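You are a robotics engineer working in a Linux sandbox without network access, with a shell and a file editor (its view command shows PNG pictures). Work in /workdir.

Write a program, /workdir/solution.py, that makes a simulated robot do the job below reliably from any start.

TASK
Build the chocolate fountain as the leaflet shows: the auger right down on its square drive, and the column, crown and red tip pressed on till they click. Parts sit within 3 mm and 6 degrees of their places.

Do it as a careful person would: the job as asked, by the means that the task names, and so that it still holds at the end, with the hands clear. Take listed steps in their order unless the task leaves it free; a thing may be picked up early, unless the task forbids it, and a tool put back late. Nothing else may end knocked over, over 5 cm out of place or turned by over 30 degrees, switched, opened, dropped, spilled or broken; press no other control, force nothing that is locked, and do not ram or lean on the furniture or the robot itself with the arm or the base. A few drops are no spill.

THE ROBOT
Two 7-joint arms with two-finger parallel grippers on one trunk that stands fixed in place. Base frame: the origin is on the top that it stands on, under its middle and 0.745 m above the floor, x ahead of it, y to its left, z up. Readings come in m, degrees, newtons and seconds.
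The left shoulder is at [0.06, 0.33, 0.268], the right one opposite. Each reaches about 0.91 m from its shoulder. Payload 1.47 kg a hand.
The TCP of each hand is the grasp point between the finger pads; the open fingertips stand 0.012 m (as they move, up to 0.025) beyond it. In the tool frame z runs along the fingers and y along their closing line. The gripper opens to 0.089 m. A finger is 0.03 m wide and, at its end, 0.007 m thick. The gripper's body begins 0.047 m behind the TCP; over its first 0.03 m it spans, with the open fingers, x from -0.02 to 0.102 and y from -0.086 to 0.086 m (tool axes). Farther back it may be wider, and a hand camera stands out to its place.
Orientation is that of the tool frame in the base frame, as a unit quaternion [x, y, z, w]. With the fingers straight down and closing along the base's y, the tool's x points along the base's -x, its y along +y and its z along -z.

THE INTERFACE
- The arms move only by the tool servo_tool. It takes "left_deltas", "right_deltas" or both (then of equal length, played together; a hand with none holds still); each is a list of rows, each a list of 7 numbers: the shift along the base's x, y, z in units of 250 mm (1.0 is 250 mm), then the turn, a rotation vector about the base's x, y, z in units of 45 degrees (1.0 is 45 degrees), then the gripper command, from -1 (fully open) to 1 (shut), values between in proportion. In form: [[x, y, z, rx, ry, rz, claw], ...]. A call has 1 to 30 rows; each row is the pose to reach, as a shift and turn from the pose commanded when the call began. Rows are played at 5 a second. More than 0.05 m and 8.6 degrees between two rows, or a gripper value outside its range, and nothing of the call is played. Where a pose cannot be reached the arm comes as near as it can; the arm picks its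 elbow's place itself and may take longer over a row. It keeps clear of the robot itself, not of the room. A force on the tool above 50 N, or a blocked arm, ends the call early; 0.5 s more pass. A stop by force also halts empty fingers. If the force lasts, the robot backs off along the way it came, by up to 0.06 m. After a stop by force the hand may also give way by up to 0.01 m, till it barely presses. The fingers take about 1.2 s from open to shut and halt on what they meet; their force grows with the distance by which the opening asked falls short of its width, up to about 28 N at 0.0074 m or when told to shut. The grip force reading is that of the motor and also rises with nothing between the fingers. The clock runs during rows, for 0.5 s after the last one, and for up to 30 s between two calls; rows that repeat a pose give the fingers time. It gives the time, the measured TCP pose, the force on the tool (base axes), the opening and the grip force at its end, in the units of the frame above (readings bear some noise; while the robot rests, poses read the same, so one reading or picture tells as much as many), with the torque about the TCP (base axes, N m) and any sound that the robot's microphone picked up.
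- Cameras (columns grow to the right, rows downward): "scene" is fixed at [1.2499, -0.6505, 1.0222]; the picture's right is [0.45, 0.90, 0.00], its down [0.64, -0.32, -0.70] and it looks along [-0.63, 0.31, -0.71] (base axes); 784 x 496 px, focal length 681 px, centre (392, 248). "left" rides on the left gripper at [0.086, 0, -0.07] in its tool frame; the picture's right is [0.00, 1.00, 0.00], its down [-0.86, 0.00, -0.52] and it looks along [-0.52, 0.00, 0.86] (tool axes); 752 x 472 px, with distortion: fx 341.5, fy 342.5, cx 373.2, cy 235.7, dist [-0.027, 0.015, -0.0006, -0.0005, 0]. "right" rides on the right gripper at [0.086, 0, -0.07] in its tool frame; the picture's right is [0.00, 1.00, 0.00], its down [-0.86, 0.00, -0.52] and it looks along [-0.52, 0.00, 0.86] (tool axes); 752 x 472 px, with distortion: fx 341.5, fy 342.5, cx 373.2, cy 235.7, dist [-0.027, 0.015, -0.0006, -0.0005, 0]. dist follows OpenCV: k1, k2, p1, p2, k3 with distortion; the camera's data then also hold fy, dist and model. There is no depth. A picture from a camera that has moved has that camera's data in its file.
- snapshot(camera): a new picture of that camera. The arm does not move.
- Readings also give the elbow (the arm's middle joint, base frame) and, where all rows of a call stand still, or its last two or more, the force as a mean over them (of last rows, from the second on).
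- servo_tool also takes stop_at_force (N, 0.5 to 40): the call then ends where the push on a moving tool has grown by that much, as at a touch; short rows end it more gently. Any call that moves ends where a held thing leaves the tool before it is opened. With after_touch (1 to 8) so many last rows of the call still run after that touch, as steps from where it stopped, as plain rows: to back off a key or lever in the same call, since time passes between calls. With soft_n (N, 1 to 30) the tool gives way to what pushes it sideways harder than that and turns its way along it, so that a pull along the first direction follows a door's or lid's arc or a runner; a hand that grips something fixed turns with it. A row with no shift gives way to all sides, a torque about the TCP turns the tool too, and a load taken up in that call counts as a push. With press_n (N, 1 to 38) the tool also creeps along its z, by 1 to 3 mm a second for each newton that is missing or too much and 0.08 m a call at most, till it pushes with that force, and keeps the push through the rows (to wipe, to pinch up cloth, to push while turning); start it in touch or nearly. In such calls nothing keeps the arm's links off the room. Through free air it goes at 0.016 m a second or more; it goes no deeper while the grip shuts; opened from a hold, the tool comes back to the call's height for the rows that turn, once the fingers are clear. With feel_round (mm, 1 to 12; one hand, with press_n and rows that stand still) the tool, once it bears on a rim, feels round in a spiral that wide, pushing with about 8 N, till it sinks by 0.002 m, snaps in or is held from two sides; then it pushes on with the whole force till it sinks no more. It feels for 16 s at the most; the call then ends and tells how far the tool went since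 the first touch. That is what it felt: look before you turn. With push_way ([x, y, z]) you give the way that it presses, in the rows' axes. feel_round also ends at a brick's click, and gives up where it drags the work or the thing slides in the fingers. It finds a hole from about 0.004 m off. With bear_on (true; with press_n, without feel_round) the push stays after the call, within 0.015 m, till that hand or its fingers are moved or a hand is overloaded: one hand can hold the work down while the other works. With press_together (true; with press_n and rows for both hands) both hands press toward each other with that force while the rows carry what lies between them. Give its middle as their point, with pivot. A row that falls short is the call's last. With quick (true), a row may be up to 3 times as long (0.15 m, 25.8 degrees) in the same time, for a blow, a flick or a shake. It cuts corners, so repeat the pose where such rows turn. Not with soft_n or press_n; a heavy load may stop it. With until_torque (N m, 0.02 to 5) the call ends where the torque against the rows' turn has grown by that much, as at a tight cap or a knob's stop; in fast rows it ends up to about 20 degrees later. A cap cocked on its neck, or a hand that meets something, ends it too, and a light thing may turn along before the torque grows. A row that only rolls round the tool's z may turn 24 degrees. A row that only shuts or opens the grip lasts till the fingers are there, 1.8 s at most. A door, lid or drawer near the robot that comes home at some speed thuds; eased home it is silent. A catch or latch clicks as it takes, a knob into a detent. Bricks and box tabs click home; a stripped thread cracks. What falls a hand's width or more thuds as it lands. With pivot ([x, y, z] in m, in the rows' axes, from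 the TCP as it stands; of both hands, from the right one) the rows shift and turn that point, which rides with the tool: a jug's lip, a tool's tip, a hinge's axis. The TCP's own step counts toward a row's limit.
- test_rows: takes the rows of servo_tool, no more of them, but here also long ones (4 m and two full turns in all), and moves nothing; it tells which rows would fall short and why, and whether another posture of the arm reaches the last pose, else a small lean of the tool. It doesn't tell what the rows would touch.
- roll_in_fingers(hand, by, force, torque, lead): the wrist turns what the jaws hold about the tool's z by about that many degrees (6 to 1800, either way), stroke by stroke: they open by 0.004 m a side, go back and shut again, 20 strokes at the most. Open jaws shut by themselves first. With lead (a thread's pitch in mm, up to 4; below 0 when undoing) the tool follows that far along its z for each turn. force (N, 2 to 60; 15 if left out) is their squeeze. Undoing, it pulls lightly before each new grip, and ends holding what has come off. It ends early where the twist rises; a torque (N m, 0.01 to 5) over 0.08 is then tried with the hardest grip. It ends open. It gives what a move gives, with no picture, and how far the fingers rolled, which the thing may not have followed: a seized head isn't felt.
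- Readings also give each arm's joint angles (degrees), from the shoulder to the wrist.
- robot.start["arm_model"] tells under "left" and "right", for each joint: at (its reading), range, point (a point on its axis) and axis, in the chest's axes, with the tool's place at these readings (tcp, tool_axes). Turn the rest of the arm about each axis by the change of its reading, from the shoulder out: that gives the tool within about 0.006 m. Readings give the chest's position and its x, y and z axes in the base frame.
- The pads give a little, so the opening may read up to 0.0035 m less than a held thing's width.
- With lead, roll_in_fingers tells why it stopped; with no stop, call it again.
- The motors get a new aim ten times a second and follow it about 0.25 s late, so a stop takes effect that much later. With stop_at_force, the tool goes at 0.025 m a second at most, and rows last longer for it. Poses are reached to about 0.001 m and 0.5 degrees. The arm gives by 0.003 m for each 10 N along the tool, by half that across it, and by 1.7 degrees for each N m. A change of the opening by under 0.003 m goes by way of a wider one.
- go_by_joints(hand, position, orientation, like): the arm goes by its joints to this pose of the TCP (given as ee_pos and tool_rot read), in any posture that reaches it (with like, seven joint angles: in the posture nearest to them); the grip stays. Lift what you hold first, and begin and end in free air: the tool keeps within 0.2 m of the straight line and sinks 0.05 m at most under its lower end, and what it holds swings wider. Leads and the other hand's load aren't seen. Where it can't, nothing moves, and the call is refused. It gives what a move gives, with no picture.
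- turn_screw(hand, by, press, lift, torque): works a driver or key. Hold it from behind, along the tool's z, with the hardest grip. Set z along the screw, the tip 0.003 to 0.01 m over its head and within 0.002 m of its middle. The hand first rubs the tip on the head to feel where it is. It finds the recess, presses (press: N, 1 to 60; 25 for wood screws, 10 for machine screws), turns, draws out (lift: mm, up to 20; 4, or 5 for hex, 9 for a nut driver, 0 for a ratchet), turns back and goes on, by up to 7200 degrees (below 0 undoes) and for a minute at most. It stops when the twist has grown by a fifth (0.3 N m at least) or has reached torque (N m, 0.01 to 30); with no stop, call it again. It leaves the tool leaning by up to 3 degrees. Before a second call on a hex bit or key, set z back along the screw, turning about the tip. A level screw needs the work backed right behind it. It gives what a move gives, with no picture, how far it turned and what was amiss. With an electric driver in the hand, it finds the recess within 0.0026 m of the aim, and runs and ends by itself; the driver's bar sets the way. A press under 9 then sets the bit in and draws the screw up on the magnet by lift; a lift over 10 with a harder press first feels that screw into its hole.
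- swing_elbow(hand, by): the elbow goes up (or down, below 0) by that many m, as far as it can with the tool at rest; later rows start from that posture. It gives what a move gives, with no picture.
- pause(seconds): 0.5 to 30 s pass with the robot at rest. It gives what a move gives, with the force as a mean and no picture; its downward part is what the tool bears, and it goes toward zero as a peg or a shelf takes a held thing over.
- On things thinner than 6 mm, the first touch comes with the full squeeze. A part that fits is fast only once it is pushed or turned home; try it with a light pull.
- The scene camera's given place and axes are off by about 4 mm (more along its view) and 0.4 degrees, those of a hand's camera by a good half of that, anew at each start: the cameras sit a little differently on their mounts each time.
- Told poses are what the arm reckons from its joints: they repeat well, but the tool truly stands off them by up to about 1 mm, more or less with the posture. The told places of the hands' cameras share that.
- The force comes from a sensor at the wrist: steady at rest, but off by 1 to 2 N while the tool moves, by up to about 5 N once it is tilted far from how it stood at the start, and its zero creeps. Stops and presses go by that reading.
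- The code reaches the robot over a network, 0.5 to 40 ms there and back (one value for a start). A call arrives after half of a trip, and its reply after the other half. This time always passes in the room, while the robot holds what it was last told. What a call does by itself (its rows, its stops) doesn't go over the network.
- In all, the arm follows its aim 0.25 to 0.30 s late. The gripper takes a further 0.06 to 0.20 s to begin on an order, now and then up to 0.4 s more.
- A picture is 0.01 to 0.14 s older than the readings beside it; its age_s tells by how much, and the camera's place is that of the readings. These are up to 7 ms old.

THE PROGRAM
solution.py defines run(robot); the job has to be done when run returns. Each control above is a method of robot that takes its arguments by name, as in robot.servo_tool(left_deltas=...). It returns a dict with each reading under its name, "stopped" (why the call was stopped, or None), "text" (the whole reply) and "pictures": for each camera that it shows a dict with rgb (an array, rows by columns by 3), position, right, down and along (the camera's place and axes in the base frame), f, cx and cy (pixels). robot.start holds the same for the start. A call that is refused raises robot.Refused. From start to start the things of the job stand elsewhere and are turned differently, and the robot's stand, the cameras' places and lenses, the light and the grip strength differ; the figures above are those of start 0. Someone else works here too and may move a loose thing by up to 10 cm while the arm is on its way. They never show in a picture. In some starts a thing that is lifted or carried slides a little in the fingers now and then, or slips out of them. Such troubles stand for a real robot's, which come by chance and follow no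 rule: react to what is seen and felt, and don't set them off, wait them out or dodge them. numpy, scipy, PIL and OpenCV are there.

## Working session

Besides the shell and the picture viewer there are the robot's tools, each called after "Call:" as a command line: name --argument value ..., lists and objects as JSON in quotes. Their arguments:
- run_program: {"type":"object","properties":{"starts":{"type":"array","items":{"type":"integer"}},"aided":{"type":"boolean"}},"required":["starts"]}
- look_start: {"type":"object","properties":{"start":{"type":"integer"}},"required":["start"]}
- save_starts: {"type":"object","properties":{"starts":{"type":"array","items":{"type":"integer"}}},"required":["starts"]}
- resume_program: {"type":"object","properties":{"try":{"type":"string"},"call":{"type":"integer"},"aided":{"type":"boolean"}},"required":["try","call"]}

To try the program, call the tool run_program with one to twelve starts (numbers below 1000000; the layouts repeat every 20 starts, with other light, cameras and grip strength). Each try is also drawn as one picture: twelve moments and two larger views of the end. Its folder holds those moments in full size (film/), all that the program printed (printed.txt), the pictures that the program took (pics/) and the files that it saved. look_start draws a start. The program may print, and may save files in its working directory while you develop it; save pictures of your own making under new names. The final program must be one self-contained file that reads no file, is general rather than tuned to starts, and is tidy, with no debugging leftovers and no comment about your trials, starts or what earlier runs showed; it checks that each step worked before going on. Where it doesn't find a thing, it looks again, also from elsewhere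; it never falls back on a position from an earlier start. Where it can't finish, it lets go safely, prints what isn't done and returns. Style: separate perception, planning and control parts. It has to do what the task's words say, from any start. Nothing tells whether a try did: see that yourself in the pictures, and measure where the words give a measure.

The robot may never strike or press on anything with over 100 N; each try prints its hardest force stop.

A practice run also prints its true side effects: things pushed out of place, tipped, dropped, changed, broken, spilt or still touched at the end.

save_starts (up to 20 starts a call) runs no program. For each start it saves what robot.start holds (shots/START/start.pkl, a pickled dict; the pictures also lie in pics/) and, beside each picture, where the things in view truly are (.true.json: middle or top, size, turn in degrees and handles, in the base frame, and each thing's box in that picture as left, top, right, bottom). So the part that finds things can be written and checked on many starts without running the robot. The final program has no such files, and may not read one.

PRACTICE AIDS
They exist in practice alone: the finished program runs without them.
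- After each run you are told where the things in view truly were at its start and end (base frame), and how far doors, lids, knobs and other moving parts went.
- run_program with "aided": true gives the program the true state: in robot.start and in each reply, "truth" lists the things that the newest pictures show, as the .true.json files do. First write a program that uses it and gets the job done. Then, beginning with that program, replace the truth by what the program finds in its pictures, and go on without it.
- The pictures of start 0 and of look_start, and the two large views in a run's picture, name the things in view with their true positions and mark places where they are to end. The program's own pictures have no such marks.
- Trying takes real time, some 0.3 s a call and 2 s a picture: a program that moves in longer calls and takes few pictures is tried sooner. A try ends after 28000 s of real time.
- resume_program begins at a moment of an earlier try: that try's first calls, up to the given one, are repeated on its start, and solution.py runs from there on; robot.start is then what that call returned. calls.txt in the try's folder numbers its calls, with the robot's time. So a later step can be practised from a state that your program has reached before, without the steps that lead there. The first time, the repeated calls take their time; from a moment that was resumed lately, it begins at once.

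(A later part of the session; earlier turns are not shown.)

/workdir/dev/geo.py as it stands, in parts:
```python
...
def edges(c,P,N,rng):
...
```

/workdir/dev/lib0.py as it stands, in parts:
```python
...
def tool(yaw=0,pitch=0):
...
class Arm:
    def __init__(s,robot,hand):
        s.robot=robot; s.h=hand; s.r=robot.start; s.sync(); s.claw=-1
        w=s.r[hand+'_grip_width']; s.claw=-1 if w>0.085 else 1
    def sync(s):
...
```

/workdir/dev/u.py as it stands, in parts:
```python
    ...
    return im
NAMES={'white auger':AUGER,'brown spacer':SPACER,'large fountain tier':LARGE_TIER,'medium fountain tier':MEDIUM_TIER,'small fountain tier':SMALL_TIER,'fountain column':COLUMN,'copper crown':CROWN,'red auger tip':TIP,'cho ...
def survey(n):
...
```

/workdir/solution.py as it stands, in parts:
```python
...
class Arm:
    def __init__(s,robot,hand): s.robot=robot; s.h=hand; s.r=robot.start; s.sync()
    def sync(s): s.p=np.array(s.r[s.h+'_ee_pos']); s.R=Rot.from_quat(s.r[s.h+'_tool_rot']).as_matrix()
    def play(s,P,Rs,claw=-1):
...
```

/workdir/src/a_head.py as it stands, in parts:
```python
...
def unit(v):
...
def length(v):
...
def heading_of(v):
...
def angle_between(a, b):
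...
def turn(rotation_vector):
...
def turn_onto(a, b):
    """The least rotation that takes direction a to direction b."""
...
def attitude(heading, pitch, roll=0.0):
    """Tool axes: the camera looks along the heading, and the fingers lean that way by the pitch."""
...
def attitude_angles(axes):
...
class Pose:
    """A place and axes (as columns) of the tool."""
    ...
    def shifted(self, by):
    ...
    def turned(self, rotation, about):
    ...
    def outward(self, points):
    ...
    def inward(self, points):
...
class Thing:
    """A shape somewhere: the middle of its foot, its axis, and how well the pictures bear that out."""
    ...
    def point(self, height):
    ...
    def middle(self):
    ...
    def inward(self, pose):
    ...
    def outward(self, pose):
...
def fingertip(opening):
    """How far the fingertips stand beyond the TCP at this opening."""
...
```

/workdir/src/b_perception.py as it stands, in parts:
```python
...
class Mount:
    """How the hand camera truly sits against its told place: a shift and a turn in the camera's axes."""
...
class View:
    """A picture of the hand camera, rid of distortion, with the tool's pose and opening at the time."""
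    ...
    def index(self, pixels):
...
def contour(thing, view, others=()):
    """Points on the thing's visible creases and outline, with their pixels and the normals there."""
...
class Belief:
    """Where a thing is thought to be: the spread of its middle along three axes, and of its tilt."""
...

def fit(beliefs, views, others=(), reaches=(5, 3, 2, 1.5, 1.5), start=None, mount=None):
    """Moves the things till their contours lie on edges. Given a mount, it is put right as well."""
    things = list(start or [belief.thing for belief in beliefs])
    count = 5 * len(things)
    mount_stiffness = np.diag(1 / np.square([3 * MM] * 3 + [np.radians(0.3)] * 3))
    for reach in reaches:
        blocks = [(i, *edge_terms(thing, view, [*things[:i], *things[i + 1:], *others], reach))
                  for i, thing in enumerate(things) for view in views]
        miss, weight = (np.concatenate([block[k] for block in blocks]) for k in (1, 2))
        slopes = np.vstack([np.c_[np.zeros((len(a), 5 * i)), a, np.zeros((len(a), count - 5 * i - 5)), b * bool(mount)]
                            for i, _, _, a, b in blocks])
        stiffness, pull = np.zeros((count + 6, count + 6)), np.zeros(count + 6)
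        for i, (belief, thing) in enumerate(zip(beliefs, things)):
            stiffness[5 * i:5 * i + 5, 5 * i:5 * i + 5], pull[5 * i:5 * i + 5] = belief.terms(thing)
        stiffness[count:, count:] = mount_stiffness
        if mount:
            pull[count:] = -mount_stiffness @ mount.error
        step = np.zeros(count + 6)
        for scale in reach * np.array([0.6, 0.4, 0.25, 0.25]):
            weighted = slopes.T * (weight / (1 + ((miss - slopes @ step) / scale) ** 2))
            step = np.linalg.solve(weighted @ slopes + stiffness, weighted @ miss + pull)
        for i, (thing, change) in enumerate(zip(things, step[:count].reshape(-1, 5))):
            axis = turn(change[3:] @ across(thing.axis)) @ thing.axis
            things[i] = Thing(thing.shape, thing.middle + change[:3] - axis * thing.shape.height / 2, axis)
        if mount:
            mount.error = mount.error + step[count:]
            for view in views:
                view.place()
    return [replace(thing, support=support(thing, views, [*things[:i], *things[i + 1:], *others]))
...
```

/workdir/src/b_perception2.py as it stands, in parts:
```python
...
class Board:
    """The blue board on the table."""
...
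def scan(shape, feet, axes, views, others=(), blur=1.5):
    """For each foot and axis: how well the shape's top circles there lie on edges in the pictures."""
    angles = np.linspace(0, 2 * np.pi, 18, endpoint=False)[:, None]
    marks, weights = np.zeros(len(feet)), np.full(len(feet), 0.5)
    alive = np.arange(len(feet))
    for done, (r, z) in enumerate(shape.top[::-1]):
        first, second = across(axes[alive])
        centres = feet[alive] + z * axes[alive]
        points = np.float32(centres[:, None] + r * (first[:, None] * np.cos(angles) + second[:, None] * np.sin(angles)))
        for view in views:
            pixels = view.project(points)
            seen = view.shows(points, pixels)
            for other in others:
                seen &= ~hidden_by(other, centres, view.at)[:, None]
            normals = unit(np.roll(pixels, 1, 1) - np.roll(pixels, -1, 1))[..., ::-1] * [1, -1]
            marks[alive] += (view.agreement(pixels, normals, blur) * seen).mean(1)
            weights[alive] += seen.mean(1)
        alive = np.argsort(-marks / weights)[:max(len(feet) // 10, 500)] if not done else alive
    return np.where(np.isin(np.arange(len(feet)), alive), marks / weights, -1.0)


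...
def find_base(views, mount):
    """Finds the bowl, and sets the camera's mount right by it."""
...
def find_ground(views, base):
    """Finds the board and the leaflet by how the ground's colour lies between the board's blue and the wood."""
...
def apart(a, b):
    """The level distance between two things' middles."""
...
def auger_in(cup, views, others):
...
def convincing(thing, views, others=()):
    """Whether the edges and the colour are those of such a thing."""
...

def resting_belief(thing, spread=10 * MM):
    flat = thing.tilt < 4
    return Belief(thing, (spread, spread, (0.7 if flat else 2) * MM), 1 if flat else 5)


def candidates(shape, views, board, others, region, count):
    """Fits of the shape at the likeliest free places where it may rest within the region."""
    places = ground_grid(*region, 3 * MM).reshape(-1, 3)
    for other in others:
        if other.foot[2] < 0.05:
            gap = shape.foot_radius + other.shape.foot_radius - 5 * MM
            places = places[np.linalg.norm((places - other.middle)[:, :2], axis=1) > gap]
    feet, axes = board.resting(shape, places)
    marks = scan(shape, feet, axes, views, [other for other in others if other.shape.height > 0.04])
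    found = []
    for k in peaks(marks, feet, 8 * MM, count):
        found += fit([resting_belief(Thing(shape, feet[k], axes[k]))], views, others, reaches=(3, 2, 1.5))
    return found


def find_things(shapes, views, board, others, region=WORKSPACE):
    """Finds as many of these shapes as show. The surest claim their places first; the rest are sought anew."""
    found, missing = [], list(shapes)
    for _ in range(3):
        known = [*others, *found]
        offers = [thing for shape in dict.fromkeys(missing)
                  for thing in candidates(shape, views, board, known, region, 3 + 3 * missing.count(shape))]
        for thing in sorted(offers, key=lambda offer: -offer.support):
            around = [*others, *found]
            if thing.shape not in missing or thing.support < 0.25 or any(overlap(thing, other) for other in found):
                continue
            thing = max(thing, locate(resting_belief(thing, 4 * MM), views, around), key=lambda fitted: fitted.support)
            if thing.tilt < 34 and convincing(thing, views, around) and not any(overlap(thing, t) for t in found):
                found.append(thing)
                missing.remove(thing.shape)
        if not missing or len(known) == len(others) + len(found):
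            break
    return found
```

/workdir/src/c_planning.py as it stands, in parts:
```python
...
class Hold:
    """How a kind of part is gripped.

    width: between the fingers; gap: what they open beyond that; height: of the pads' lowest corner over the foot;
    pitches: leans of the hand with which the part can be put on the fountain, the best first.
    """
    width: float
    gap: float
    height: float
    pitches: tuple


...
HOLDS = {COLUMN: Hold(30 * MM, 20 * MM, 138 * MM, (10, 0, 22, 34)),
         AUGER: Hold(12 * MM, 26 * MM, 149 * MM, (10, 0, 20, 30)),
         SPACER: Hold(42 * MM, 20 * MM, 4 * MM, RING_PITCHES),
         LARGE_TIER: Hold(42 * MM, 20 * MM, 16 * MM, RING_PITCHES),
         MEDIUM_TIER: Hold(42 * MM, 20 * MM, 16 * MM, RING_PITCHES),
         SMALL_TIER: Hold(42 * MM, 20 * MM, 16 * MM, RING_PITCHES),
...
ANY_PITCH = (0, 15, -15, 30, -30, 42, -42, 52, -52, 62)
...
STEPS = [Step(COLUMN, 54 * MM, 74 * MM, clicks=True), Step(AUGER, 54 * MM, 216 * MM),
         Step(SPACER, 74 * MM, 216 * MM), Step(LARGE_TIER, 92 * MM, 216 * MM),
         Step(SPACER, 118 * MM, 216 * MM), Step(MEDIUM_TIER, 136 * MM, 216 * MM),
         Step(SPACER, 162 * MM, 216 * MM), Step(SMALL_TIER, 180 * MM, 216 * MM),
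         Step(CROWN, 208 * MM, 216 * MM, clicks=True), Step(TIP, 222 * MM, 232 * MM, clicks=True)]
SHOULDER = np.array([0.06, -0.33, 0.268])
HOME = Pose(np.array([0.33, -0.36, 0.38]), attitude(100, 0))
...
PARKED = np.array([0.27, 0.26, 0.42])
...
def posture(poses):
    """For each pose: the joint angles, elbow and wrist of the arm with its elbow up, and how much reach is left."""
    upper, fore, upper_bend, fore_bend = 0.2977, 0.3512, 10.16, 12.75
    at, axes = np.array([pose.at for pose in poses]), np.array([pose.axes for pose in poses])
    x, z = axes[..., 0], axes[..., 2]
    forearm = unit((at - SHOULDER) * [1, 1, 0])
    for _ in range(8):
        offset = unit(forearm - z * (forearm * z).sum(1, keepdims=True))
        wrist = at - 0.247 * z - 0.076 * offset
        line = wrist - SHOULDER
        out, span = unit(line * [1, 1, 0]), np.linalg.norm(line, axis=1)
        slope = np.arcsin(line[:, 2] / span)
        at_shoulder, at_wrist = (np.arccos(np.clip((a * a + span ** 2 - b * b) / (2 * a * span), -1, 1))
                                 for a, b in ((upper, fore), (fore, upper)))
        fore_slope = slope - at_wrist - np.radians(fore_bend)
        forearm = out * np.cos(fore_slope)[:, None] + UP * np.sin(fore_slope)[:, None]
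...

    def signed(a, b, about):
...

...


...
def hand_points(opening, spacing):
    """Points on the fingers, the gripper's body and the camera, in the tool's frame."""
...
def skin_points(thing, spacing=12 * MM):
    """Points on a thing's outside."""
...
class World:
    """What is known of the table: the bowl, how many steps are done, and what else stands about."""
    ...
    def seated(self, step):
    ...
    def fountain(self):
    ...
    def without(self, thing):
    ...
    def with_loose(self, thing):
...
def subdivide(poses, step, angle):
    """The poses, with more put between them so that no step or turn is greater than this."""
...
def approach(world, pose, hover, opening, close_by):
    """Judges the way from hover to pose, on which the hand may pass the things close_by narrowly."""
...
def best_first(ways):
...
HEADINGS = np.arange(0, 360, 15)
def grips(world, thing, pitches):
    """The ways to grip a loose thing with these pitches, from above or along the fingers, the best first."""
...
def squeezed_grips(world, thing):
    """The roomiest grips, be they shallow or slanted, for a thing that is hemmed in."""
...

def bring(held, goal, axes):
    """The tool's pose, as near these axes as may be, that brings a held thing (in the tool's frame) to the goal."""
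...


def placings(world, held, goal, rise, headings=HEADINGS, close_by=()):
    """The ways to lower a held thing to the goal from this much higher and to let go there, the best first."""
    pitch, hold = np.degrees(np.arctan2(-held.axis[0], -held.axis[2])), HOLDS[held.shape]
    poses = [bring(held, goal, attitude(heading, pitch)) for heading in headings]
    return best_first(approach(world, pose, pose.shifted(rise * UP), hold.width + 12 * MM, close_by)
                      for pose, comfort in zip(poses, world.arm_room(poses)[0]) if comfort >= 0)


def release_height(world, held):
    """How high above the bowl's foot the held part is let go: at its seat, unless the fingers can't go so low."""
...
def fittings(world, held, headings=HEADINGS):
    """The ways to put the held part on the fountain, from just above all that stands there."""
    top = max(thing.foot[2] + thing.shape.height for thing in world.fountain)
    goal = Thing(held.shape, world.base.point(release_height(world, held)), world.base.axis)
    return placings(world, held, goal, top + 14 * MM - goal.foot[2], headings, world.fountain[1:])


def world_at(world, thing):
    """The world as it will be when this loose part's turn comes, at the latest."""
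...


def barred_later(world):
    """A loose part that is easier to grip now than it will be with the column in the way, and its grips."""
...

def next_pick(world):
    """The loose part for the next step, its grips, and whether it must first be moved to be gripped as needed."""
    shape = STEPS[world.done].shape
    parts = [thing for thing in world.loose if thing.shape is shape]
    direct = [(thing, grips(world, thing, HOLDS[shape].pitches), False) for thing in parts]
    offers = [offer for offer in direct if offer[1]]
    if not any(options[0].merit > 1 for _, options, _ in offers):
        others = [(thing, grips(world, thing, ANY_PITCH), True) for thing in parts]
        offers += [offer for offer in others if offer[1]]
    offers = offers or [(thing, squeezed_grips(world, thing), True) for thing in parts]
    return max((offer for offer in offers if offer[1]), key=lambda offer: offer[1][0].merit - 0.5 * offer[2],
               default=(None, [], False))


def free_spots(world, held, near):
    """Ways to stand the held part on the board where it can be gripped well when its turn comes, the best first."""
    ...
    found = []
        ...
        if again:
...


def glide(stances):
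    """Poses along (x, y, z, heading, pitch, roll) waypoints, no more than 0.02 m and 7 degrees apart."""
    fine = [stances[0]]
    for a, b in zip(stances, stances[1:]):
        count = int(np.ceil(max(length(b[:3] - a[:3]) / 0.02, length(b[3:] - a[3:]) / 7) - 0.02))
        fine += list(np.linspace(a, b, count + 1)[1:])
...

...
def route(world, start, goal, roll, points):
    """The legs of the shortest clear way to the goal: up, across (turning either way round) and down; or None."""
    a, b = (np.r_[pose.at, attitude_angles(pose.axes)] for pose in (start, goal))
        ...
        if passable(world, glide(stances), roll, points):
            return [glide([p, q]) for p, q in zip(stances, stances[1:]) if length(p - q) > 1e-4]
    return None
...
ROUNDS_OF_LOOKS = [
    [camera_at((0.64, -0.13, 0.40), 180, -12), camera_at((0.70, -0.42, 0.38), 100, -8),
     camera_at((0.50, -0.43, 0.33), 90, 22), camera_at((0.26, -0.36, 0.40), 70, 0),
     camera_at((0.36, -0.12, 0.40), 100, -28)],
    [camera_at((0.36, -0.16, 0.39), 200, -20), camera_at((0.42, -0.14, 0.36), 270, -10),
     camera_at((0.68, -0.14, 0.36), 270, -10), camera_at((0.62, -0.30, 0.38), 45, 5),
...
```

```bash
cd /workdir && python3 - <<'E'
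p='src/b_perception.py'; s=open(p).read()
s=s.replace('''reaches=(5, 3, 2, 1.5, 1.5), start=None, mount=None):
    """Moves the things till their contours lie on edges. Given a mount, it is put right as well."""
    things = list(start or [belief.thing for belief in beliefs])
    count = 5 * len(things)
''','''reaches=(5, 3, 2, 1.5, 1.5), start=None, mount=None, as_one=False):
    """Moves the things till their contours lie on edges, or only shifts them as one. A mount is put right as well."""
    things = list(start or [belief.thing for belief in beliefs])
    count = 5 * len(things)
    free = np.vstack([np.eye(5, 3)] * len(things) + [np.zeros((6, 3))]) if as_one else np.eye(count + 6)
''')
s=s.replace("step = np.linalg.solve(weighted @ slopes + stiffness, weighted @ miss + pull)","step = free @ np.linalg.solve(free.T @ (weighted @ slopes + stiffness) @ free, free.T @ (weighted @ miss + pull))")
open(p,'w').write(s)

p='src/b_perception2.py'; s=open(p).read()
s=s.replace('''def resting_belief(thing, spread=10 * MM):
    flat = thing.tilt < 4
    return Belief(thing, (spread, spread, (0.7 if flat else 2) * MM), 1 if flat else 5)
''','''def resting_belief(thing, spread=10 * MM):
    if thing.shape is AUGER:
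        return Belief(thing, (spread / 2, spread / 2, 0.7 * MM), 2)
    flat = thing.tilt < 4
    return Belief(thing, (spread, spread, (0.7 if flat else 2) * MM), 1 if flat else 5)


def settled(thing):
    """The thing set exactly upright on the board or the table, if it is nearly so."""
    level_under = Board.HEIGHT * (thing.foot[2] > Board.HEIGHT / 2)
    if thing.shape is AUGER or thing.tilt > 4 or abs(thing.foot[2] - level_under) > 4 * MM:
        return thing
    return replace(thing, foot=np.r_[thing.middle[:2], level_under], axis=UP)


def calibrate(things, views, mount):
    """Fits the things and the camera's mount together; the known heights of flat things fix the distances."""
    things = [settled(thing) for thing in things]
    beliefs = [Belief(thing, (5 * MM, 5 * MM, 0.2 * MM), 0.2) if thing.tilt == 0 else resting_belief(thing)
               for thing in things]
    return [settled(thing) for thing in fit(beliefs, views, reaches=(3, 2, 1.5), mount=mount)]


def find_in_hand(held, view, others):
    """Where a part sits between the fingers (in the tool's frame), given where it sat before."""
    belief = Belief(held.outward(view.tool), (4 * MM, 1.2 * MM, 4 * MM), 3, view.tool.axes)
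    return locate(belief, [view], others, tries=4).inward(view.tool)


def find_fountain(parts, view, others):
    """The parts of the fountain, shifted as one to where they show in the view."""
    rigid = [part for part in parts if part.shape is not AUGER]
    others = [*others, *(part for part in parts if part.shape is AUGER)]
    lead = max(rigid, key=lambda part: len(contour(part, view, [*parts, *others])[0]) / length(view.at - part.middle) ** 2)
    spread = (3 * MM, 3 * MM, 1 * MM)
    rough = locate(Belief(lead, spread, 0.1), [view], [*others, *(part for part in rigid if part is not lead)])
    start = [replace(part, foot=part.foot + rough.middle - lead.middle) for part in rigid]
    beliefs = [Belief(part, np.multiply(spread, np.sqrt(len(rigid))), 0.1) for part in rigid]
    return fit(beliefs, [view], others, reaches=(3, 2, 1.5), start=start, as_one=True), rough.support
''')
open(p,'w').write(s)

p='src/c_planning.py'; s=open(p).read()
s=s.replace('''def glide(stances):
    """Poses along (x, y, z, heading, pitch, roll) waypoints, no more than 0.02 m and 7 degrees apart."""''','''def glide(stances, step=0.02, angle=8):
    """Poses along (x, y, z, heading, pitch, roll) waypoints, no more than this step and angle apart."""''')
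s=s.replace("count = int(np.ceil(max(length(b[:3] - a[:3]) / 0.02, length(b[3:] - a[3:]) / 7) - 0.02))","count = int(np.ceil(max(length(b[:3] - a[:3]) / step, length(b[3:] - a[3:]) / angle) - 0.01))")
s=s.replace('''"""The legs of the shortest clear way to the goal: up, across (turning either way round) and down; or None."""''','''"""Poses along the shortest clear way to the goal, with a rest at each corner; None if there is none."""''')
s=s.replace("            return [glide([p, q]) for p, q in zip(stances, stances[1:]) if length(p - q) > 1e-4]","            return [pose for p, q in zip(stances, stances[1:]) if length(p - q) > 1e-4 for pose in glide([p, q], 0.04)]")
s=s.replace('''    pitch, hold = np.degrees(np.arctan2(-held.axis[0], -held.axis[2])), HOLDS[held.shape]
    poses = [bring(held, goal, attitude(heading, pitch)) for heading in headings]
    return best_first(approach(world, pose, pose.shifted(rise * UP), hold.width + 12 * MM, close_by)''','''    poses = [bring(held, goal, attitude(heading, pitch_of(held))) for heading in headings]
    return best_first(approach(world, pose, pose.shifted(rise * UP), HOLDS[held.shape].width + 12 * MM, close_by)''')
s=s.replace('''def bring(''','''def pitch_of(held):
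    """The hand's pitch at which the held thing stands upright."""
    return np.degrees(np.arctan2(-held.axis[0], -held.axis[2]))


def bring(''')
s=s.replace('''    """The ways to put the held part on the fountain, from just above all that stands there."""
''','''    """The ways to put the held part on the fountain, from just above all that stands there."""
    pitches = HOLDS[held.shape].pitches
    if held.shape is not STEPS[world.done].shape or not min(pitches) - 12 < pitch_of(held) < max(pitches) + 12:
        return []
''')
s=s.replace('''def world_at(''','''def touches(world, opening, height):
    """The ways to bring upright fingertips down to this height on the fountain's axis."""
    poses = [Pose(world.base.point(height + fingertip(opening)), attitude(heading, 0)) for heading in HEADINGS]
    judged = [approach(world, pose.shifted(0.012 * UP), pose.shifted(0.03 * UP), opening, world.fountain) for pose in poses]
    return best_first(replace(way, pose=pose) for way, pose in zip(judged, poses))


def world_at(''')
a=s.index("def next_pick("); b=s.index("def free_spots(")
s=s[:a]+'''def next_pick(world):
    """The loose part for the next step and its grips. Failing good ones for putting it on, any will do to move it."""
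    shape = STEPS[world.done].shape
    parts = [thing for thing in world.loose if thing.shape is shape]
    offers = [(thing, grips(world, thing, HOLDS[shape].pitches), 0.5) for thing in parts]
    if not any(options and options[0].merit > 1 for _, options, _ in offers):
        offers += [(thing, grips(world, thing, ANY_PITCH), 0) for thing in parts]
    if not any(options for _, options, _ in offers):
        offers += [(thing, squeezed_grips(world, thing), 0) for thing in parts]
    return max((offer for offer in offers if offer[1]), key=lambda offer: offer[1][0].merit + offer[2],
               default=(None, []))[:2]


'''+s[b:]
open(p,'w').write(s)
E
cat > src/d_control.py <<'E'


# ======================================================================================================
# Control
# ======================================================================================================

class Setback(Exception):
    """Something went otherwise than planned, and the table has to be looked over again."""


class Unfinished(Exception):
    """The job can't be finished."""


STIFFNESS = np.array([5000.0, 5000.0, 2000.0])


class Arm:
    """One arm: its latest readings, and its moves, which all count from the pose last read."""

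    def __init__(self, robot, hand):
        self.robot, self.hand, self.claw, self.sounds = robot, hand, -1.0, []
        self.note(robot.start)

    def note(self, reply):
        at, quaternion, self.force, self.joints, self.opening = (
            np.array(reply[f'{self.hand}_{name}']) for name in ('ee_pos', 'tool_rot', 'force', 'joint angles', 'grip_width'))
        self.pose, self.stopped = Pose(at, Rotation.from_quat(quaternion).as_matrix()), reply['stopped']
        self.sounds.append(str(reply.get('heard', '')))

    def play(self, poses, **options):
        """Goes through the poses, one to a row, and tells whether it came to the end of them."""
        while poses:
            poses = subdivide([self.pose, *poses], 0.047, 8.3)[1:]
            rows = [[*((pose.at - self.pose.at) / 0.25),
                     *(Rotation.from_matrix(pose.axes @ self.pose.axes.T).as_rotvec(degrees=True) / 45), self.claw]
                    for pose in poses[:30]]
            self.note(self.robot.servo_tool(**{f'{self.hand}_deltas': np.array(rows).tolist()}, **options))
            if self.stopped:
                return False
            poses = poses[30:]
        return True

    def move(self, pose, step=0.02):
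        """Goes straight to the pose and comes to rest."""
        return self.play([*subdivide([self.pose, pose], step, 6)[1:], pose])

    def feel(self, pose, force, slow_for=0.0):
        """Goes straight toward the pose till something pushes back with this force, creeping over the last part."""
        way = pose.at - self.pose.at
        creep_from = pose.shifted(-unit(way) * min(slow_for, length(way)))
        poses = subdivide([self.pose, creep_from], 6 * MM, 4)[1:] + subdivide([creep_from, pose], 1.5 * MM, 4)[1:]
        return self.play(poses, stop_at_force=force)

    def set_opening(self, opening):
        self.claw = float(np.clip(1 - 2 * opening / OPEN, -1, 1))
        self.play([self.pose])

    def ease_off(self, free):
        """Gives way till the force is about the one read in free air."""
        for _ in range(3):
            push = self.force - free
            if length(push) < 2:
                break
            self.move(self.pose.shifted(0.85 * push / STIFFNESS))

    def raise_elbow(self):
        """Brings the arm back toward the upright plane that the plans count on."""
        if abs(self.joints[2]) > 20:
            self.note(self.robot.swing_elbow(hand=self.hand, by=0.3))


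def park_left_arm(robot):
    """Takes the left hand out of the way, keeping the turn of its wrist."""
    arm, shoulder = Arm(robot, 'left'), SHOULDER * [1, -1, 1]
    swing = heading_of(PARKED - shoulder) - heading_of(arm.pose.at - shoulder)
    arm.play([arm.pose.shifted(0.04 * UP), Pose(PARKED, turn(np.radians(swing) * UP) @ arm.pose.axes)])


class Job:
    """Builds the fountain step by step, looking and feeling before it goes on."""

    def __init__(self, robot):
        self.robot, self.arm, self.mount, self.world = robot, Arm(robot, 'right'), Mount(), World()
        self.held = None        # the part in the fingers, in the tool's frame
        self.way_out = None     # while the hand is down at something: the pose from which it came
        self.auger_heading = 0.0

    # ---- looking ----

    def look(self):
        picture = self.robot.snapshot(camera='right')['pictures']['right']
        return View(picture, self.arm.pose, float(self.arm.opening), self.mount)

    def survey(self):
        """Looks the table over from several sides, and from further ones while a part is missing."""
        views, found = [], []
        for poses in ROUNDS_OF_LOOKS:
            views += [self.look() for pose in poses if self.travel(pose, OPEN)]
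            base = find_base(views, self.mount) if views else None
            if not base or base.support < BASE.proof:
                continue
            if self.world.base is None:
                self.world = World(*find_ground(views, base))
            self.world = replace(self.world, base=settled(base))
            found += find_things(self.missing(found), views, self.world.board, [*self.world.fountain, *found])
            if set(self.missing(found)) <= {PEG}:
                break
        if self.world.base is None:
            raise Unfinished('the bowl is nowhere to be seen')
        base, *found = calibrate([self.world.base, *found], views, self.mount)
        if self.world.done < 2 and not (self.held and self.held.shape is AUGER):
            found += [auger_in(cup, views, [base, *found]) for cup in found if cup.shape is CUP]
        self.world = replace(self.world, base=base, loose=tuple(thing for thing in found if thing.shape in HOLDS),
                             fixed=self.world.fixed or tuple(thing for thing in found if thing.shape not in HOLDS))

    def missing(self, found):
        """The shapes that should stand about on the table and aren't among these things."""
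        shapes = [step.shape for step in STEPS[self.world.done:]] + [CUP, PEG]
        for thing in [*found, *([self.held] if self.held else [])]:
            if thing.shape in shapes:
                shapes.remove(thing.shape)
        return [shape for shape in shapes if shape is not AUGER]

    def sight(self, thing, spread):
        """Looks at a loose thing from near by and notes where it truly is."""
        view, rest = self.look(), self.world.without(thing)
        seen = locate(resting_belief(thing, spread), [view], rest.things)
        if not convincing(seen, [view], rest.things):
            raise Setback(f'the {thing.shape.name} is not where it was')
        seen = settled(seen)
        self.world = rest.with_loose(seen)
        return seen

    # ---- moving ----

    def check_grip(self):
        if self.held and self.arm.opening < HOLDS[self.held.shape].width - 5 * MM:
            shape, self.held = self.held.shape, None
            self.arm.set_opening(HOLDS[shape].width + 12 * MM)
            raise Setback(f'the {shape.name} is not in the fingers')

    def travel(self, goal, opening):
        """Goes to the goal by a clear way, if there is one, and tells whether it is there."""
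        if self.held:
            points = np.vstack([hand_points(HOLDS[self.held.shape].width, 0.02), skin_points(self.held)])
        else:
            points = hand_points(round(max(opening, float(self.arm.opening)), 2), 0.02)
        poses = route(self.world, self.arm.pose, goal, self.arm.joints[6], points)
        if poses is None:
            return False
        if not self.held:
            self.arm.claw = 1 - 2 * opening / OPEN
        arrived = self.arm.play([*poses, goal])
        self.check_grip()
        if arrived:
            self.arm.raise_elbow()
        return length(self.arm.pose.at - goal.at) < 5 * MM

    def hover(self, ways):
        """Goes to where the best of these ways begins that the hand can get to."""
        for way in ways[:8]:
            if self.travel(way.hover, way.opening):
                self.way_out = way.hover
                return way
        raise Setback('the hand finds no way there')

    def come_out(self):
        """Goes back up the way it came down; an empty hand also draws back a little."""
        if self.way_out:
            rise = max(self.way_out.at[2] - self.arm.pose.at[2], 0)
            aside = (self.way_out.at - self.arm.pose.at) * [1, 1, 0]
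            self.arm.move(self.arm.pose.shifted(rise * UP + aside * (length(aside) > 0.015)))
            self.way_out = None
        self.check_grip()

    def let_go(self):
        thing, self.held = self.held.outward(self.arm.pose), None
        self.arm.set_opening(HOLDS[thing.shape].width + 12 * MM)
        return thing

    # ---- taking and setting down ----

    def take(self, thing, ways):
        """Grips a loose part and lifts it."""
        grip = self.hover(ways)
        planned = thing
        for spread in (5 * MM, 2.5 * MM):
            thing = self.sight(thing, spread)
            if length(thing.middle - planned.middle) > 8 * MM or angle_between(thing.axis, planned.axis) > 8:
                return self.come_out()
            pose = grip.pose.turned(turn_onto(planned.axis, thing.axis), planned.middle).shifted(thing.middle - planned.middle)
            if length(pose.at - self.arm.pose.at) > 0.02:
                self.arm.move(Pose(pose.at + grip.hover.at - grip.pose.at, pose.axes))
            if length(pose.at - self.arm.pose.at) > 1 * MM and not self.arm.feel(pose, 5):
                raise Setback(f'the hand met something on its way to the {thing.shape.name}')
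        self.arm.set_opening(0)
        held, self.world = thing.inward(self.arm.pose), self.world.without(thing)
        self.held = centred(held)
        self.auger_heading = attitude_angles(self.arm.pose.axes)[0]
        self.check_grip()
        if self.arm.opening > HOLDS[thing.shape].width + 5 * MM:
            self.let_go()
            raise Setback(f'the fingers closed on something wider than the {thing.shape.name}')
        self.come_out()

    def set_down(self):
        """Stands the held part on a free spot of the board."""
        way = self.hover(free_spots(self.world, self.held, self.arm.pose.at))
        goal = self.held.outward(way.pose)
        self.held = find_in_hand(self.held, self.look(), self.world.things)
        pose = bring(self.held, goal, way.pose.axes)
        self.arm.move(Pose(pose.at + way.hover.at - way.pose.at, pose.axes))
        free = self.arm.force
        self.arm.feel(pose.shifted(-6 * MM * UP), 3, slow_for=10 * MM)
        self.check_grip()
        if self.arm.pose.at[2] > pose.at[2] + 5 * MM:
            raise Setback(f'something stands where the {goal.shape.name} was to be set down')
        self.arm.ease_off(free)
        self.let_go()
        self.world = self.world.with_loose(goal)
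        self.come_out()

    # ---- building ----

    def line_up(self, height):
        """Looks at the held part and the fountain together, and brings the part over its place at this height."""
        view, world = self.look(), self.world
        self.held = find_in_hand(self.held, view, world.things)
        others = [self.held.outward(view.tool), *world.loose, *world.fixed]
        (base, *_), sureness = find_fountain(world.fountain, view, others)
        if sureness < 0.25:
            raise Setback('the fountain is not where it was')
        self.world = world = replace(world, base=replace(base, foot=np.r_[base.foot[:2], Board.HEIGHT]))
        place = base.point(height)
        if self.held.shape is TIP:
            auger = world.seated(STEPS[1])
            nub = locate(Belief(auger, (0.5 * MM, 0.5 * MM, 1 * MM), 0.4), [view], [*world.fountain[2:], *others])
            place[:2] = nub.point(AUGER.height)[:2]
        self.arm.move(bring(self.held, Thing(self.held.shape, place), self.arm.pose.axes))
        self.check_grip()

    def height_of_held(self):
        return self.held.outward(self.arm.pose).foot[2] - self.world.base.foot[2]

    def lower(self, height, force, free, slow_for):
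        """Lowers the held part to this height, giving way sideways where it is guided. Tells if it got there."""
        for _ in range(4):
            self.arm.feel(self.arm.pose.shifted((height - self.height_of_held()) * UP), force, slow_for)
            self.check_grip()
            sideways = (self.arm.force - free) * [1, 1, 0]
            guided = length(sideways) > 1.5
            if guided:
                self.arm.move(self.arm.pose.shifted(sideways / STIFFNESS))
            if self.height_of_held() < height + 1.5 * MM:
                return True
            if not guided:
                break
        return False

    def press_home(self, free, reach):
        """Presses down till it clicks, harder if need be, and tells whether it did."""
        self.arm.sounds = []
        for force in (10, 14):
            self.arm.feel(self.arm.pose.shifted(-reach * UP), force, slow_for=reach)
            if 'snap' in ' '.join(self.arm.sounds):
                break
        self.arm.ease_off(free)
        return 'snap' in ' '.join(self.arm.sounds)

    def put_on(self, ways):
        """Puts the held part on the fountain."""
        step = STEPS[self.world.done]
        self.hover(ways)
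        self.line_up(self.height_of_held())
        inside = max(step.entry - 10 * MM, step.seat + 4 * MM)
        for nudge in [(0, 0), (0, 0), (1.5, 0), (-1.5, 0), (0, 1.5), (0, -1.5), None]:
            if nudge is None:
                raise Setback(f'the {step.shape.name} does not go on')
            if nudge != (0, 0):
                self.arm.move(self.arm.pose.shifted(turn(np.radians(heading_of(-self.arm.pose.axes[:, 0])) * UP) @ [*nudge, 0] * MM))
            free, self.arm.sounds = self.arm.force, []
            if self.lower(inside, 4, free, slow_for=step.entry + 3 * MM - inside):
                break
            self.arm.move(self.arm.pose.shifted((step.entry + 14 * MM - self.height_of_held()) * UP))
            self.check_grip()
            self.line_up(step.entry + 8 * MM)
        clicked = 'snap' in ' '.join(self.arm.sounds)
        if step.clicks:
            clicked = self.press_home(free, self.height_of_held() - step.seat + 9 * MM) or clicked
        elif step.shape is AUGER:
            self.lower(release_height(self.world, self.held), 4, free, slow_for=0)
        else:
            self.lower(step.seat + 4 * MM, 5, free, slow_for=0)
            self.arm.feel(self.arm.pose.shifted(-9 * MM * UP), 3, slow_for=9 * MM)
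        self.arm.ease_off(free)
        self.check_grip()
        self.let_go()
        self.finish_step(clicked)

    def finish_step(self, clicked):
        """Sees to it that the part which has been let go on the fountain is home, and counts the step as done."""
        step, world = STEPS[self.world.done], self.world
        if step.shape is not AUGER:
            seen = locate(Belief(world.seated(step), (1 * MM, 1 * MM, 3 * MM), 0.5), [self.look()], world.things)
            if seen.support < 0.25 or abs(seen.foot[2] - world.seated(step).foot[2]) > 4 * MM:
                raise Setback(f'the {step.shape.name} does not show in its place')
        self.come_out()
        self.world = replace(world, done=world.done + 1)
        if step.shape is AUGER:
            self.seat_auger()
        elif step.clicks and not clicked:
            self.press_from_above(step)

    def feel_top(self, step, opening):
        """Sets the fingertips on the top of this step's part; tells how much too high it is, and the free force."""
        top = step.seat + step.shape.height
        way = self.hover(touches(self.world, opening, top))
        self.arm.set_opening(opening)
        free = self.arm.force
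        if self.arm.feel(way.pose.shifted(-6 * MM * UP), 3, slow_for=20 * MM):
            self.world = replace(self.world, done=self.world.done - 1)
            raise Setback(f'the {step.shape.name} is not on the fountain')
        return self.arm.pose.at[2] - way.pose.at[2], free

    def press_from_above(self, step):
        _, free = self.feel_top(step, max(2 * step.shape.top[:, 0].max() - 12 * MM, 0) * (step.shape is not TIP))
        self.press_home(free, 12 * MM)
        self.come_out()

    def seat_auger(self):
        """Feels whether the auger is down on its drive; if not, turns it by its stub till it drops."""
        for twist in (70, -70, 70, None):
            high, _ = self.feel_top(STEPS[1], 0)
            at_top = self.arm.pose
            self.come_out()
            if high < 3 * MM:
                return
            if twist is None:
                raise Unfinished('the auger does not drop onto its drive')
            self.arm.set_opening(24 * MM)
            self.arm.feel(at_top.shifted(-8 * MM * UP), 5)
            self.arm.set_opening(0)
            twist *= np.sign(self.arm.joints[6]) or 1
            self.arm.play([self.arm.pose.turned(turn(np.radians(angle) * UP), self.arm.pose.at)
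                           for angle in np.linspace(0, twist, 20)], press_n=4)
            self.arm.set_opening(24 * MM)
            self.arm.move(self.arm.pose.shifted(0.04 * UP))

    # ---- the whole ----

    def act(self):
        """Does the next thing that brings the job forward."""
        if self.held:
            quarters = self.auger_heading + np.arange(4) * 90
            ways = fittings(self.world, self.held, quarters) if self.held.shape is AUGER else []
            ways = ways or fittings(self.world, self.held)
            return self.put_on(ways) if ways else self.set_down()
        thing, ways = barred_later(self.world) if self.world.done == 0 else (None, [])
        if not ways:
            thing, ways = next_pick(self.world)
        if not ways:
            raise Setback(f'no {STEPS[self.world.done].shape.name} is to be seen within reach')
        self.take(thing, ways)

    def build(self):
        setbacks, stale = 0, True
        for _ in range(120):
            if self.world.done == len(STEPS):
                return
            try:
                if stale:
                    self.come_out()
                    self.survey()
                stale = False
                self.act()
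            except Setback as setback:
                print(f'Looking again: {setback}.')
                setbacks, stale = setbacks + 1, True
                if setbacks > 14:
                    raise Unfinished(setback)
        raise Unfinished('it takes too many moves')

    def withdraw(self):
        """Sets down whatever is still held and takes the hand clear."""
        for _ in range(3):
            try:
                self.come_out()
                if self.held:
                    self.set_down()
                self.travel(HOME, OPEN)
                return
            except Setback as setback:
                print(f'While withdrawing: {setback}.')


def run(robot):
    park_left_arm(robot)
    job = Job(robot)
    try:
        job.build()
    except (Unfinished, robot.Refused) as reason:
        left = ', '.join(step.shape.name for step in STEPS[job.world.done:])
        print(f'Not finished: {reason}. Still to be put on: {left or "nothing"}.')
    else:
        print('The fountain is built.')
    job.withdraw()
E
python3 - <<'E'
p='/workdir/src/b_perception2.py'; s=open(p).read()
s=s.replace('''def find_in_hand(''','''def centred(held):
    """A part (in the tool's frame) as the closing fingers leave it: midway between them and square to them."""
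    at_pads, axis = held.point(-held.foot @ held.axis) * [1, 0, 1], unit(held.axis * [1, 0, 1])
    return replace(held, foot=at_pads + (held.foot @ held.axis) * axis, axis=axis)


def find_in_hand(''')
open(p,'w').write(s)
E
cat > dev/hooks.py <<'E'


# ---------------------------------------------------------------- dev hooks (not in the final file)
import time as _time, pickle as _pickle, traceback as _tb, sys as _sys
np.set_printoptions(precision=1, suppress=True, linewidth=250)
_L = open('log.txt', 'w'); _S = dict(t=0, n=0, calls=0, truth=None, w0=_time.time(), job=None)
_NM = {'white auger': AUGER, 'brown spacer': SPACER, 'large fountain tier': LARGE_TIER, 'medium fountain tier': MEDIUM_TIER, 'small fountain tier': SMALL_TIER,
       'fountain column': COLUMN, 'copper crown': CROWN, 'red auger tip': TIP, 'chocolate fountain base': BASE}
def _log(*a):
    print('%5.1f #%d' % (_S['t'], _S['calls']), *a, file=_L, flush=True)
def _th(t):
    if t is None: return 'None'
    s = '%s@%s t%.1f s%.2f' % (t.shape.name, t.foot * 1e3, t.tilt, t.support)
    tr = [x for x in (_S['truth'] or []) if _NM.get(x['name']) is t.shape]
    if tr:
        x = min(tr, key=lambda x: length(t.middle - x['centre'])); s += ' err%s tt%d' % ((t.middle - x['centre']) * 1e3, x['tilt'])
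    return s
def _caller(k=2):
    f = _sys._getframe(k); out = []
    while f and len(out) < 3:
        if not f.f_code.co_name.startswith(('_', '<')) and f.f_code.co_name not in ('play', 'act', 'build', 'run'): out.append(f.f_code.co_name)
        f = f.f_back
    return '<'.join(out)
_note = Arm.note
def _n(self, r):
    _note(self, r)
    if r is self.robot.start: return
    _S['t'] = r['time_s']; _S['calls'] += 1; j = _S['job']
    h = ' foot%s' % (j.held.outward(self.pose).foot * 1e3) if j and j.held else ''
    _log(_caller(), self.pose.at * 1e3, attitude_angles(self.pose.axes), 'F', self.force, 'w%.1f' % (self.opening * 1e3), 'q', self.joints.astype(int).tolist() if 'travel' in _caller() else '', h,
         (r['stopped'] or '')[:70], ('HEARD ' + str(r['heard'])) if r.get('heard') else '')
Arm.note = _n
def _look(self):
    r = self.robot.snapshot(camera='right'); _S['calls'] += 1; _S['truth'] = r.get('truth'); _S['n'] += 1; p = r['pictures']['right']
    _pickle.dump(dict(pic={k: v for k, v in p.items() if k != 'rgb'}, at=self.arm.pose.at, axes=self.arm.pose.axes, w=float(self.arm.opening), mount=self.mount.error, truth=r.get('truth'),
                      jpg=cv2.imencode('.png', p['rgb'])[1], who=_caller(),
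                      held=self.held and (self.held.shape.name, self.held.foot, self.held.axis), done=self.world.done,
                      things=[(t.shape.name, t.foot, t.axis) for t in self.world.things]), open('v%03d.pkl' % _S['n'], 'wb'))
    _log('LOOK', _S['n'], _caller())
    return View(p, self.arm.pose, float(self.arm.opening), self.mount)
Job.look = _look
_locate = locate
def locate(belief, views, *a, **k):
    r = _locate(belief, views, *a, **k)
    if len(views) == 1: _log('   locate', _caller(), _th(r), 'moved', (r.middle - belief.thing.middle) * 1e3, '%.1fdeg' % angle_between(r.axis, belief.thing.axis))
    return r
_ff = find_fountain
def find_fountain(*a):
    r = _ff(*a); _log('   fountain', _th(r[0][0]), [round(float(t.support), 2) for t in r[0]]); return r
_sv = Job.survey
def _survey(self):
    _sv(self); _log('SURVEY mount', self.mount.error[:3] * 1e3, np.degrees(self.mount.error[3:]) * 10, 'done', self.world.done)
    _S['truth'] = None
    for t in [self.world.base, *self.world.loose, *self.world.fixed]: _log('   ', _th(t))
Job.survey = _survey
_hv = Job.hover
def _hover(self, ways):
    w = _hv(self, ways); _log('HOVER', _caller(), 'k', [x is w for x in ways].index(True), 'merit %.2f slack %.1f' % (w.merit, w.slack * 1e3)); return w
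Job.hover = _hover
_si = Setback.__init__
def _sinit(self, *a): _si(self, *a); _log('SETBACK', *a)
Setback.__init__ = _sinit
_ji = Job.__init__
def _jinit(self, robot): _S['job'] = self; _ji(self, robot)
Job.__init__ = _jinit
_run = run
def run(robot):
    try: _run(robot)
    except Exception: _log(_tb.format_exc()); print(_tb.format_exc()[-700:])
    print('t', _S['t'], 'wall %d' % (_time.time() - _S['w0']), 'looks', _S['n'])
E
cat > build.sh <<'E'
#!/bin/bash
cd /workdir; cat src/*.py > solution.py
if [ "$1" != final ]; then cat dev/hooks.py >> solution.py; fi
python3 -m py_compile solution.py && (python3 -m pyflakes solution.py 2>/dev/null | head); wc -l solution.py
E
chmod +x build.sh; ./build.sh
```

```text
1592 solution.py
```

Call:
run_program --starts '[40,43,47,48]' --aided true

```text
start 40: the program ran to its end; ended at 435 s after 227 calls; force stops 0; side effects: none; picture: runs/011_start40/film.png
truly, at the start (base frame, m): white auger middle [0.72, -0.085, 0.099], turned 0.0 degrees; brown spacer middle [0.199, -0.093, 0.019], turned 35.0 degrees; large fountain tier middle [0.38, -0.1, 0.023], turned 0.0 degrees; brown spacer middle [0.172, -0.174, 0.016], turned 14.0 degrees; medium fountain tier middle [0.605, -0.089, 0.023], turned -80.0 degrees; brown spacer middle [0.767, -0.156, 0.019], turned -120.0 degrees; small fountain tier middle [0.181, -0.29, 0.023], turned -130.0 degrees; fountain column middle [0.262, -0.316, 0.091], turned -94.0 degrees; copper crown middle [0.645, -0.305, 0.019], turned 0.0 degrees; red auger tip middle [0.663, -0.248, 0.02], turned 118.0 degrees; chocolate fountain leaflet middle [0.51, 0.127, 0.133], turned 1.0 degrees; chocolate fountain base middle [0.49, -0.255, 0.052], turned 0.0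 degrees; blue party board middle [0.49, -0.195, 0.028], turned 0.0 degrees
truly, at the end (base frame, m): white auger middle [0.49, -0.255, 0.153], turned 89.0 degrees; large fountain tier middle [0.49, -0.255, 0.115], turned -136.0 degrees; medium fountain tier middle [0.491, -0.255, 0.159], turned 10.0 degrees; brown spacer middle [0.491, -0.255, 0.181], turned -135.0 degrees; small fountain tier middle [0.491, -0.255, 0.203], turned 76.0 degrees; fountain column middle [0.49, -0.255, 0.145], turned 147.0 degrees; copper crown middle [0.49, -0.255, 0.227], turned -61.0 degrees; red auger tip middle [0.489, -0.258, 0.247], turned 83.0 degrees; chocolate fountain base middle [0.49, -0.255, 0.052], turned 0.0 degrees; chocolate fountain leaflet middle [0.51, 0.127, 0.133], turned 1.0 degrees; blue party board middle [0.49, -0.195, 0.028], turned 0.0 degrees
The fountain is built.
t 434.9 wall 957 looks 50

start 43: the program ran to its end; ended at 727 s after 349 calls; force stops 0; side effects: none; picture: runs/011_start43/film.png
truly, at the start (base frame, m): white auger middle [0.77, -0.085, 0.099], turned 0.0 degrees; brown spacer middle [0.221, -0.225, 0.016], turned 76.0 degrees; large fountain tier middle [0.43, -0.1, 0.023], turned 0.0 degrees; brown spacer middle [0.33, -0.273, 0.019], turned -80.0 degrees; medium fountain tier middle [0.674, -0.083, 0.023], turned 118.0 degrees; brown spacer middle [0.836, -0.265, 0.019], turned 125.0 degrees; small fountain tier middle [0.302, -0.124, 0.023], turned 173.0 degrees; fountain column middle [0.407, -0.338, 0.091], turned 71.0 degrees; copper crown middle [0.684, -0.254, 0.019], turned -14.0 degrees; red auger tip middle [0.695, -0.177, 0.02], turned -86.0 degrees; chocolate fountain leaflet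 middle [0.576, 0.123, 0.133], turned -2.0 degrees; chocolate fountain base middle [0.54, -0.255, 0.052], turned 0.0 degrees; blue party board middle [0.54, -0.195, 0.028], turned 0.0 degrees
truly, at the end (base frame, m): white auger middle [0.54, -0.256, 0.153], turned 0.0 degrees; large fountain tier middle [0.54, -0.256, 0.115], turned 165.0 degrees; brown spacer middle [0.54, -0.256, 0.093], turned -128.0 degrees; medium fountain tier middle [0.54, -0.256, 0.159], turned -167.0 degrees; brown spacer middle [0.54, -0.256, 0.181], turned 140.0 degrees; small fountain tier middle [0.54, -0.257, 0.203], turned 100.0 degrees; fountain column middle [0.54, -0.256, 0.145], turned 56.0 degrees; copper crown middle [0.54, -0.256, 0.227], turned -119.0 degrees; red auger tip middle [0.54, -0.256, 0.242], turned -116.0 degrees; chocolate fountain base middle [0.54, -0.255, 0.052], turned 0.0 degrees
Looking again: the spacer is not where it was.
Looking again: the spacer is not where it was.
Looking again: the large tier is not where it was.
Looking again: the hand finds no way there.
Looking again: no spacer is to be seen within reach.
The fountain is built.
t 726.9 wall 1403 looks 98

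start 47: the program ran to its end; ended at 502 s after 207 calls; force stops 0; side effects: choc spacer is still touched; picture: runs/011_start47/film.png
truly, at the start (base frame, m): white auger middle [0.72, -0.085, 0.099], turned 0.0 degrees; brown spacer middle [0.357, -0.289, 0.019], turned 175.0 degrees; large fountain tier middle [0.38, -0.1, 0.023], turned 0.0 degrees; brown spacer middle [0.152, -0.122, 0.009], turned 85.0 degrees; medium fountain tier middle [0.781, -0.291, 0.023], turned -108.0 degrees; brown spacer middle [0.81, -0.163, 0.016], turned -92.0 degrees; small fountain tier middle [0.252, -0.125, 0.023], turned 174.0 degrees; fountain column middle [0.311, -0.235, 0.091], turned -174.0 degrees; copper crown middle [0.645, -0.305, 0.019], turned 0.0 degrees; red auger tip middle [0.678, -0.13, 0.02], turned 45.0 degrees; chocolate fountain leaflet middle [0.511, 0.141, 0.133], turned 4.0 degrees; chocolate fountain base middle [0.49, -0.255, 0.052], turned 0.0 degrees; blue party board middle [0.49, -0.195, 0.028], turned 0.0 degrees
truly, at the end (base frame, m): white auger middle [0.72, -0.085, 0.099], turned 0.0 degrees; brown spacer middle [0.357, -0.289, 0.019], turned 175.0 degrees; large fountain tier middle [0.38, -0.1, 0.023], turned 0.0 degrees; brown spacer middle [0.152, -0.122, 0.009], turned 85.0 degrees; medium fountain tier middle [0.781, -0.291, 0.023], turned -108.0 degrees; brown spacer middle [0.354, -0.096, 0.283], turned 4.0 degrees; small fountain tier middle [0.252, -0.125, 0.023], turned 174.0 degrees; fountain column middle [0.311, -0.235, 0.091], turned -174.0 degrees; copper crown middle [0.645, -0.305, 0.019], turned 0.0 degrees; red auger tip middle [0.678, -0.13, 0.02], turned 45.0 degrees; chocolate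 fountain base middle [0.49, -0.255, 0.052], turned 0.0 degrees; chocolate fountain leaflet middle [0.511, 0.141, 0.133], turned 4.0 degrees; blue party board middle [0.49, -0.195, 0.028], turned 0.0 degrees
Looking again: the hand finds no way there.
Looking again: the hand finds no way there.
Looking again: the hand finds no way there.
Looking again: the hand finds no way there.
Looking again: the hand finds no way there.
Looking again: the hand finds no way there.
Looking again: the hand finds no way there.
Looking again: the hand finds no way there.
Looking again: the hand finds no way there.
Looking again: the hand finds no way there.
Looking again: the hand finds no way there.
Looking again: the hand finds no way there.
Looking again: the hand finds no way there.
Looking again: the hand finds no way there.
Looking again: the hand finds no way there.
Not finished: the hand finds no way there. Still to be put on: column, auger, spacer, large tier, spacer, medium tier, spacer, small tier, crown, red tip.
While withdrawing: the hand finds no way there.
While withdrawing: the hand finds no way there.
While withdrawing: the hand finds no way there.
t 501.5 wall 1115 looks 77

start 48: the program ran to its end; ended at 912 s after 414 calls; force stops 0; side effects: none; picture: runs/011_start48/film.png
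truly, at the start (base frame, m): white auger middle [0.72, -0.085, 0.099], turned 0.0 degrees; brown spacer middle [0.22, -0.234, 0.019], turned 33.0 degrees; large fountain tier middle [0.38, -0.1, 0.023], turned 0.0 degrees; brown spacer middle [0.324, -0.37, 0.014], turned -34.0 degrees; medium fountain tier middle [0.587, -0.065, 0.023], turned 175.0 degrees; brown spacer middle [0.766, -0.153, 0.019], turned -49.0 degrees; small fountain tier middle [0.18, -0.024, 0.019], turned -23.0 degrees; fountain column middle [0.205, -0.31, 0.091], turned 165.0 degrees; copper crown middle [0.648, -0.346, 0.019], turned 121.0 degrees; red auger tip middle [0.671, -0.145, 0.02], turned -119.0 degrees; chocolate fountain base middle [0.49, -0.255, 0.052], turned 0.0 degrees; chocolate fountain leaflet middle [0.576, 0.107, 0.133], turned 2.0 degrees; blue party board middle [0.49, -0.195, 0.028], turned 0.0 degrees
truly, at the end (base frame, m): white auger middle [0.72, -0.085, 0.099], turned 0.0 degrees; brown spacer middle [0.22, -0.234, 0.019], turned 33.0 degrees; large fountain tier middle [0.38, -0.1, 0.023], turned 0.0 degrees; brown spacer middle [0.324, -0.37, 0.014], turned -34.0 degrees; medium fountain tier middle [0.587, -0.065, 0.023], turned 175.0 degrees; brown spacer middle [0.766, -0.153, 0.019], turned -49.0 degrees; small fountain tier middle [0.18, -0.024, 0.019], turned -23.0 degrees; fountain column middle [0.631, -0.202, 0.025], turned -138.0 degrees; copper crown middle [0.648, -0.346, 0.019], turned 121.0 degrees; red auger tip middle [0.671, -0.145, 0.02], turned -119.0 degrees; chocolate fountain base middle [0.49, -0.255, 0.052], turned 0.0 degrees; blue party board middle [0.49, -0.195, 0.028], turned 0.0 degrees
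Looking again: the column does not go on.
Looking again: the column is not in the fingers.
Looking again: no column is to be seen within reach.
Looking again: no column is to be seen within reach.
Looking again: no column is to be seen within reach.
Looking again: no column is to be seen within reach.
Looking again: no column is to be seen within reach.
Looking again: no column is to be seen within reach.
Looking again: no column is to be seen within reach.
Looking again: no column is to be seen within reach.
Looking again: no column is to be seen within reach.
Looking again: no column is to be seen within reach.
Looking again: no column is to be seen within reach.
Looking again: no column is to be seen within reach.
Looking again: no column is to be seen within reach.
Not finished: no column is to be seen within reach. Still to be put on: column, auger, spacer, large tier, spacer, medium tier, spacer, small tier, crown, red tip.
t 912.2 wall 1556 looks 145
```

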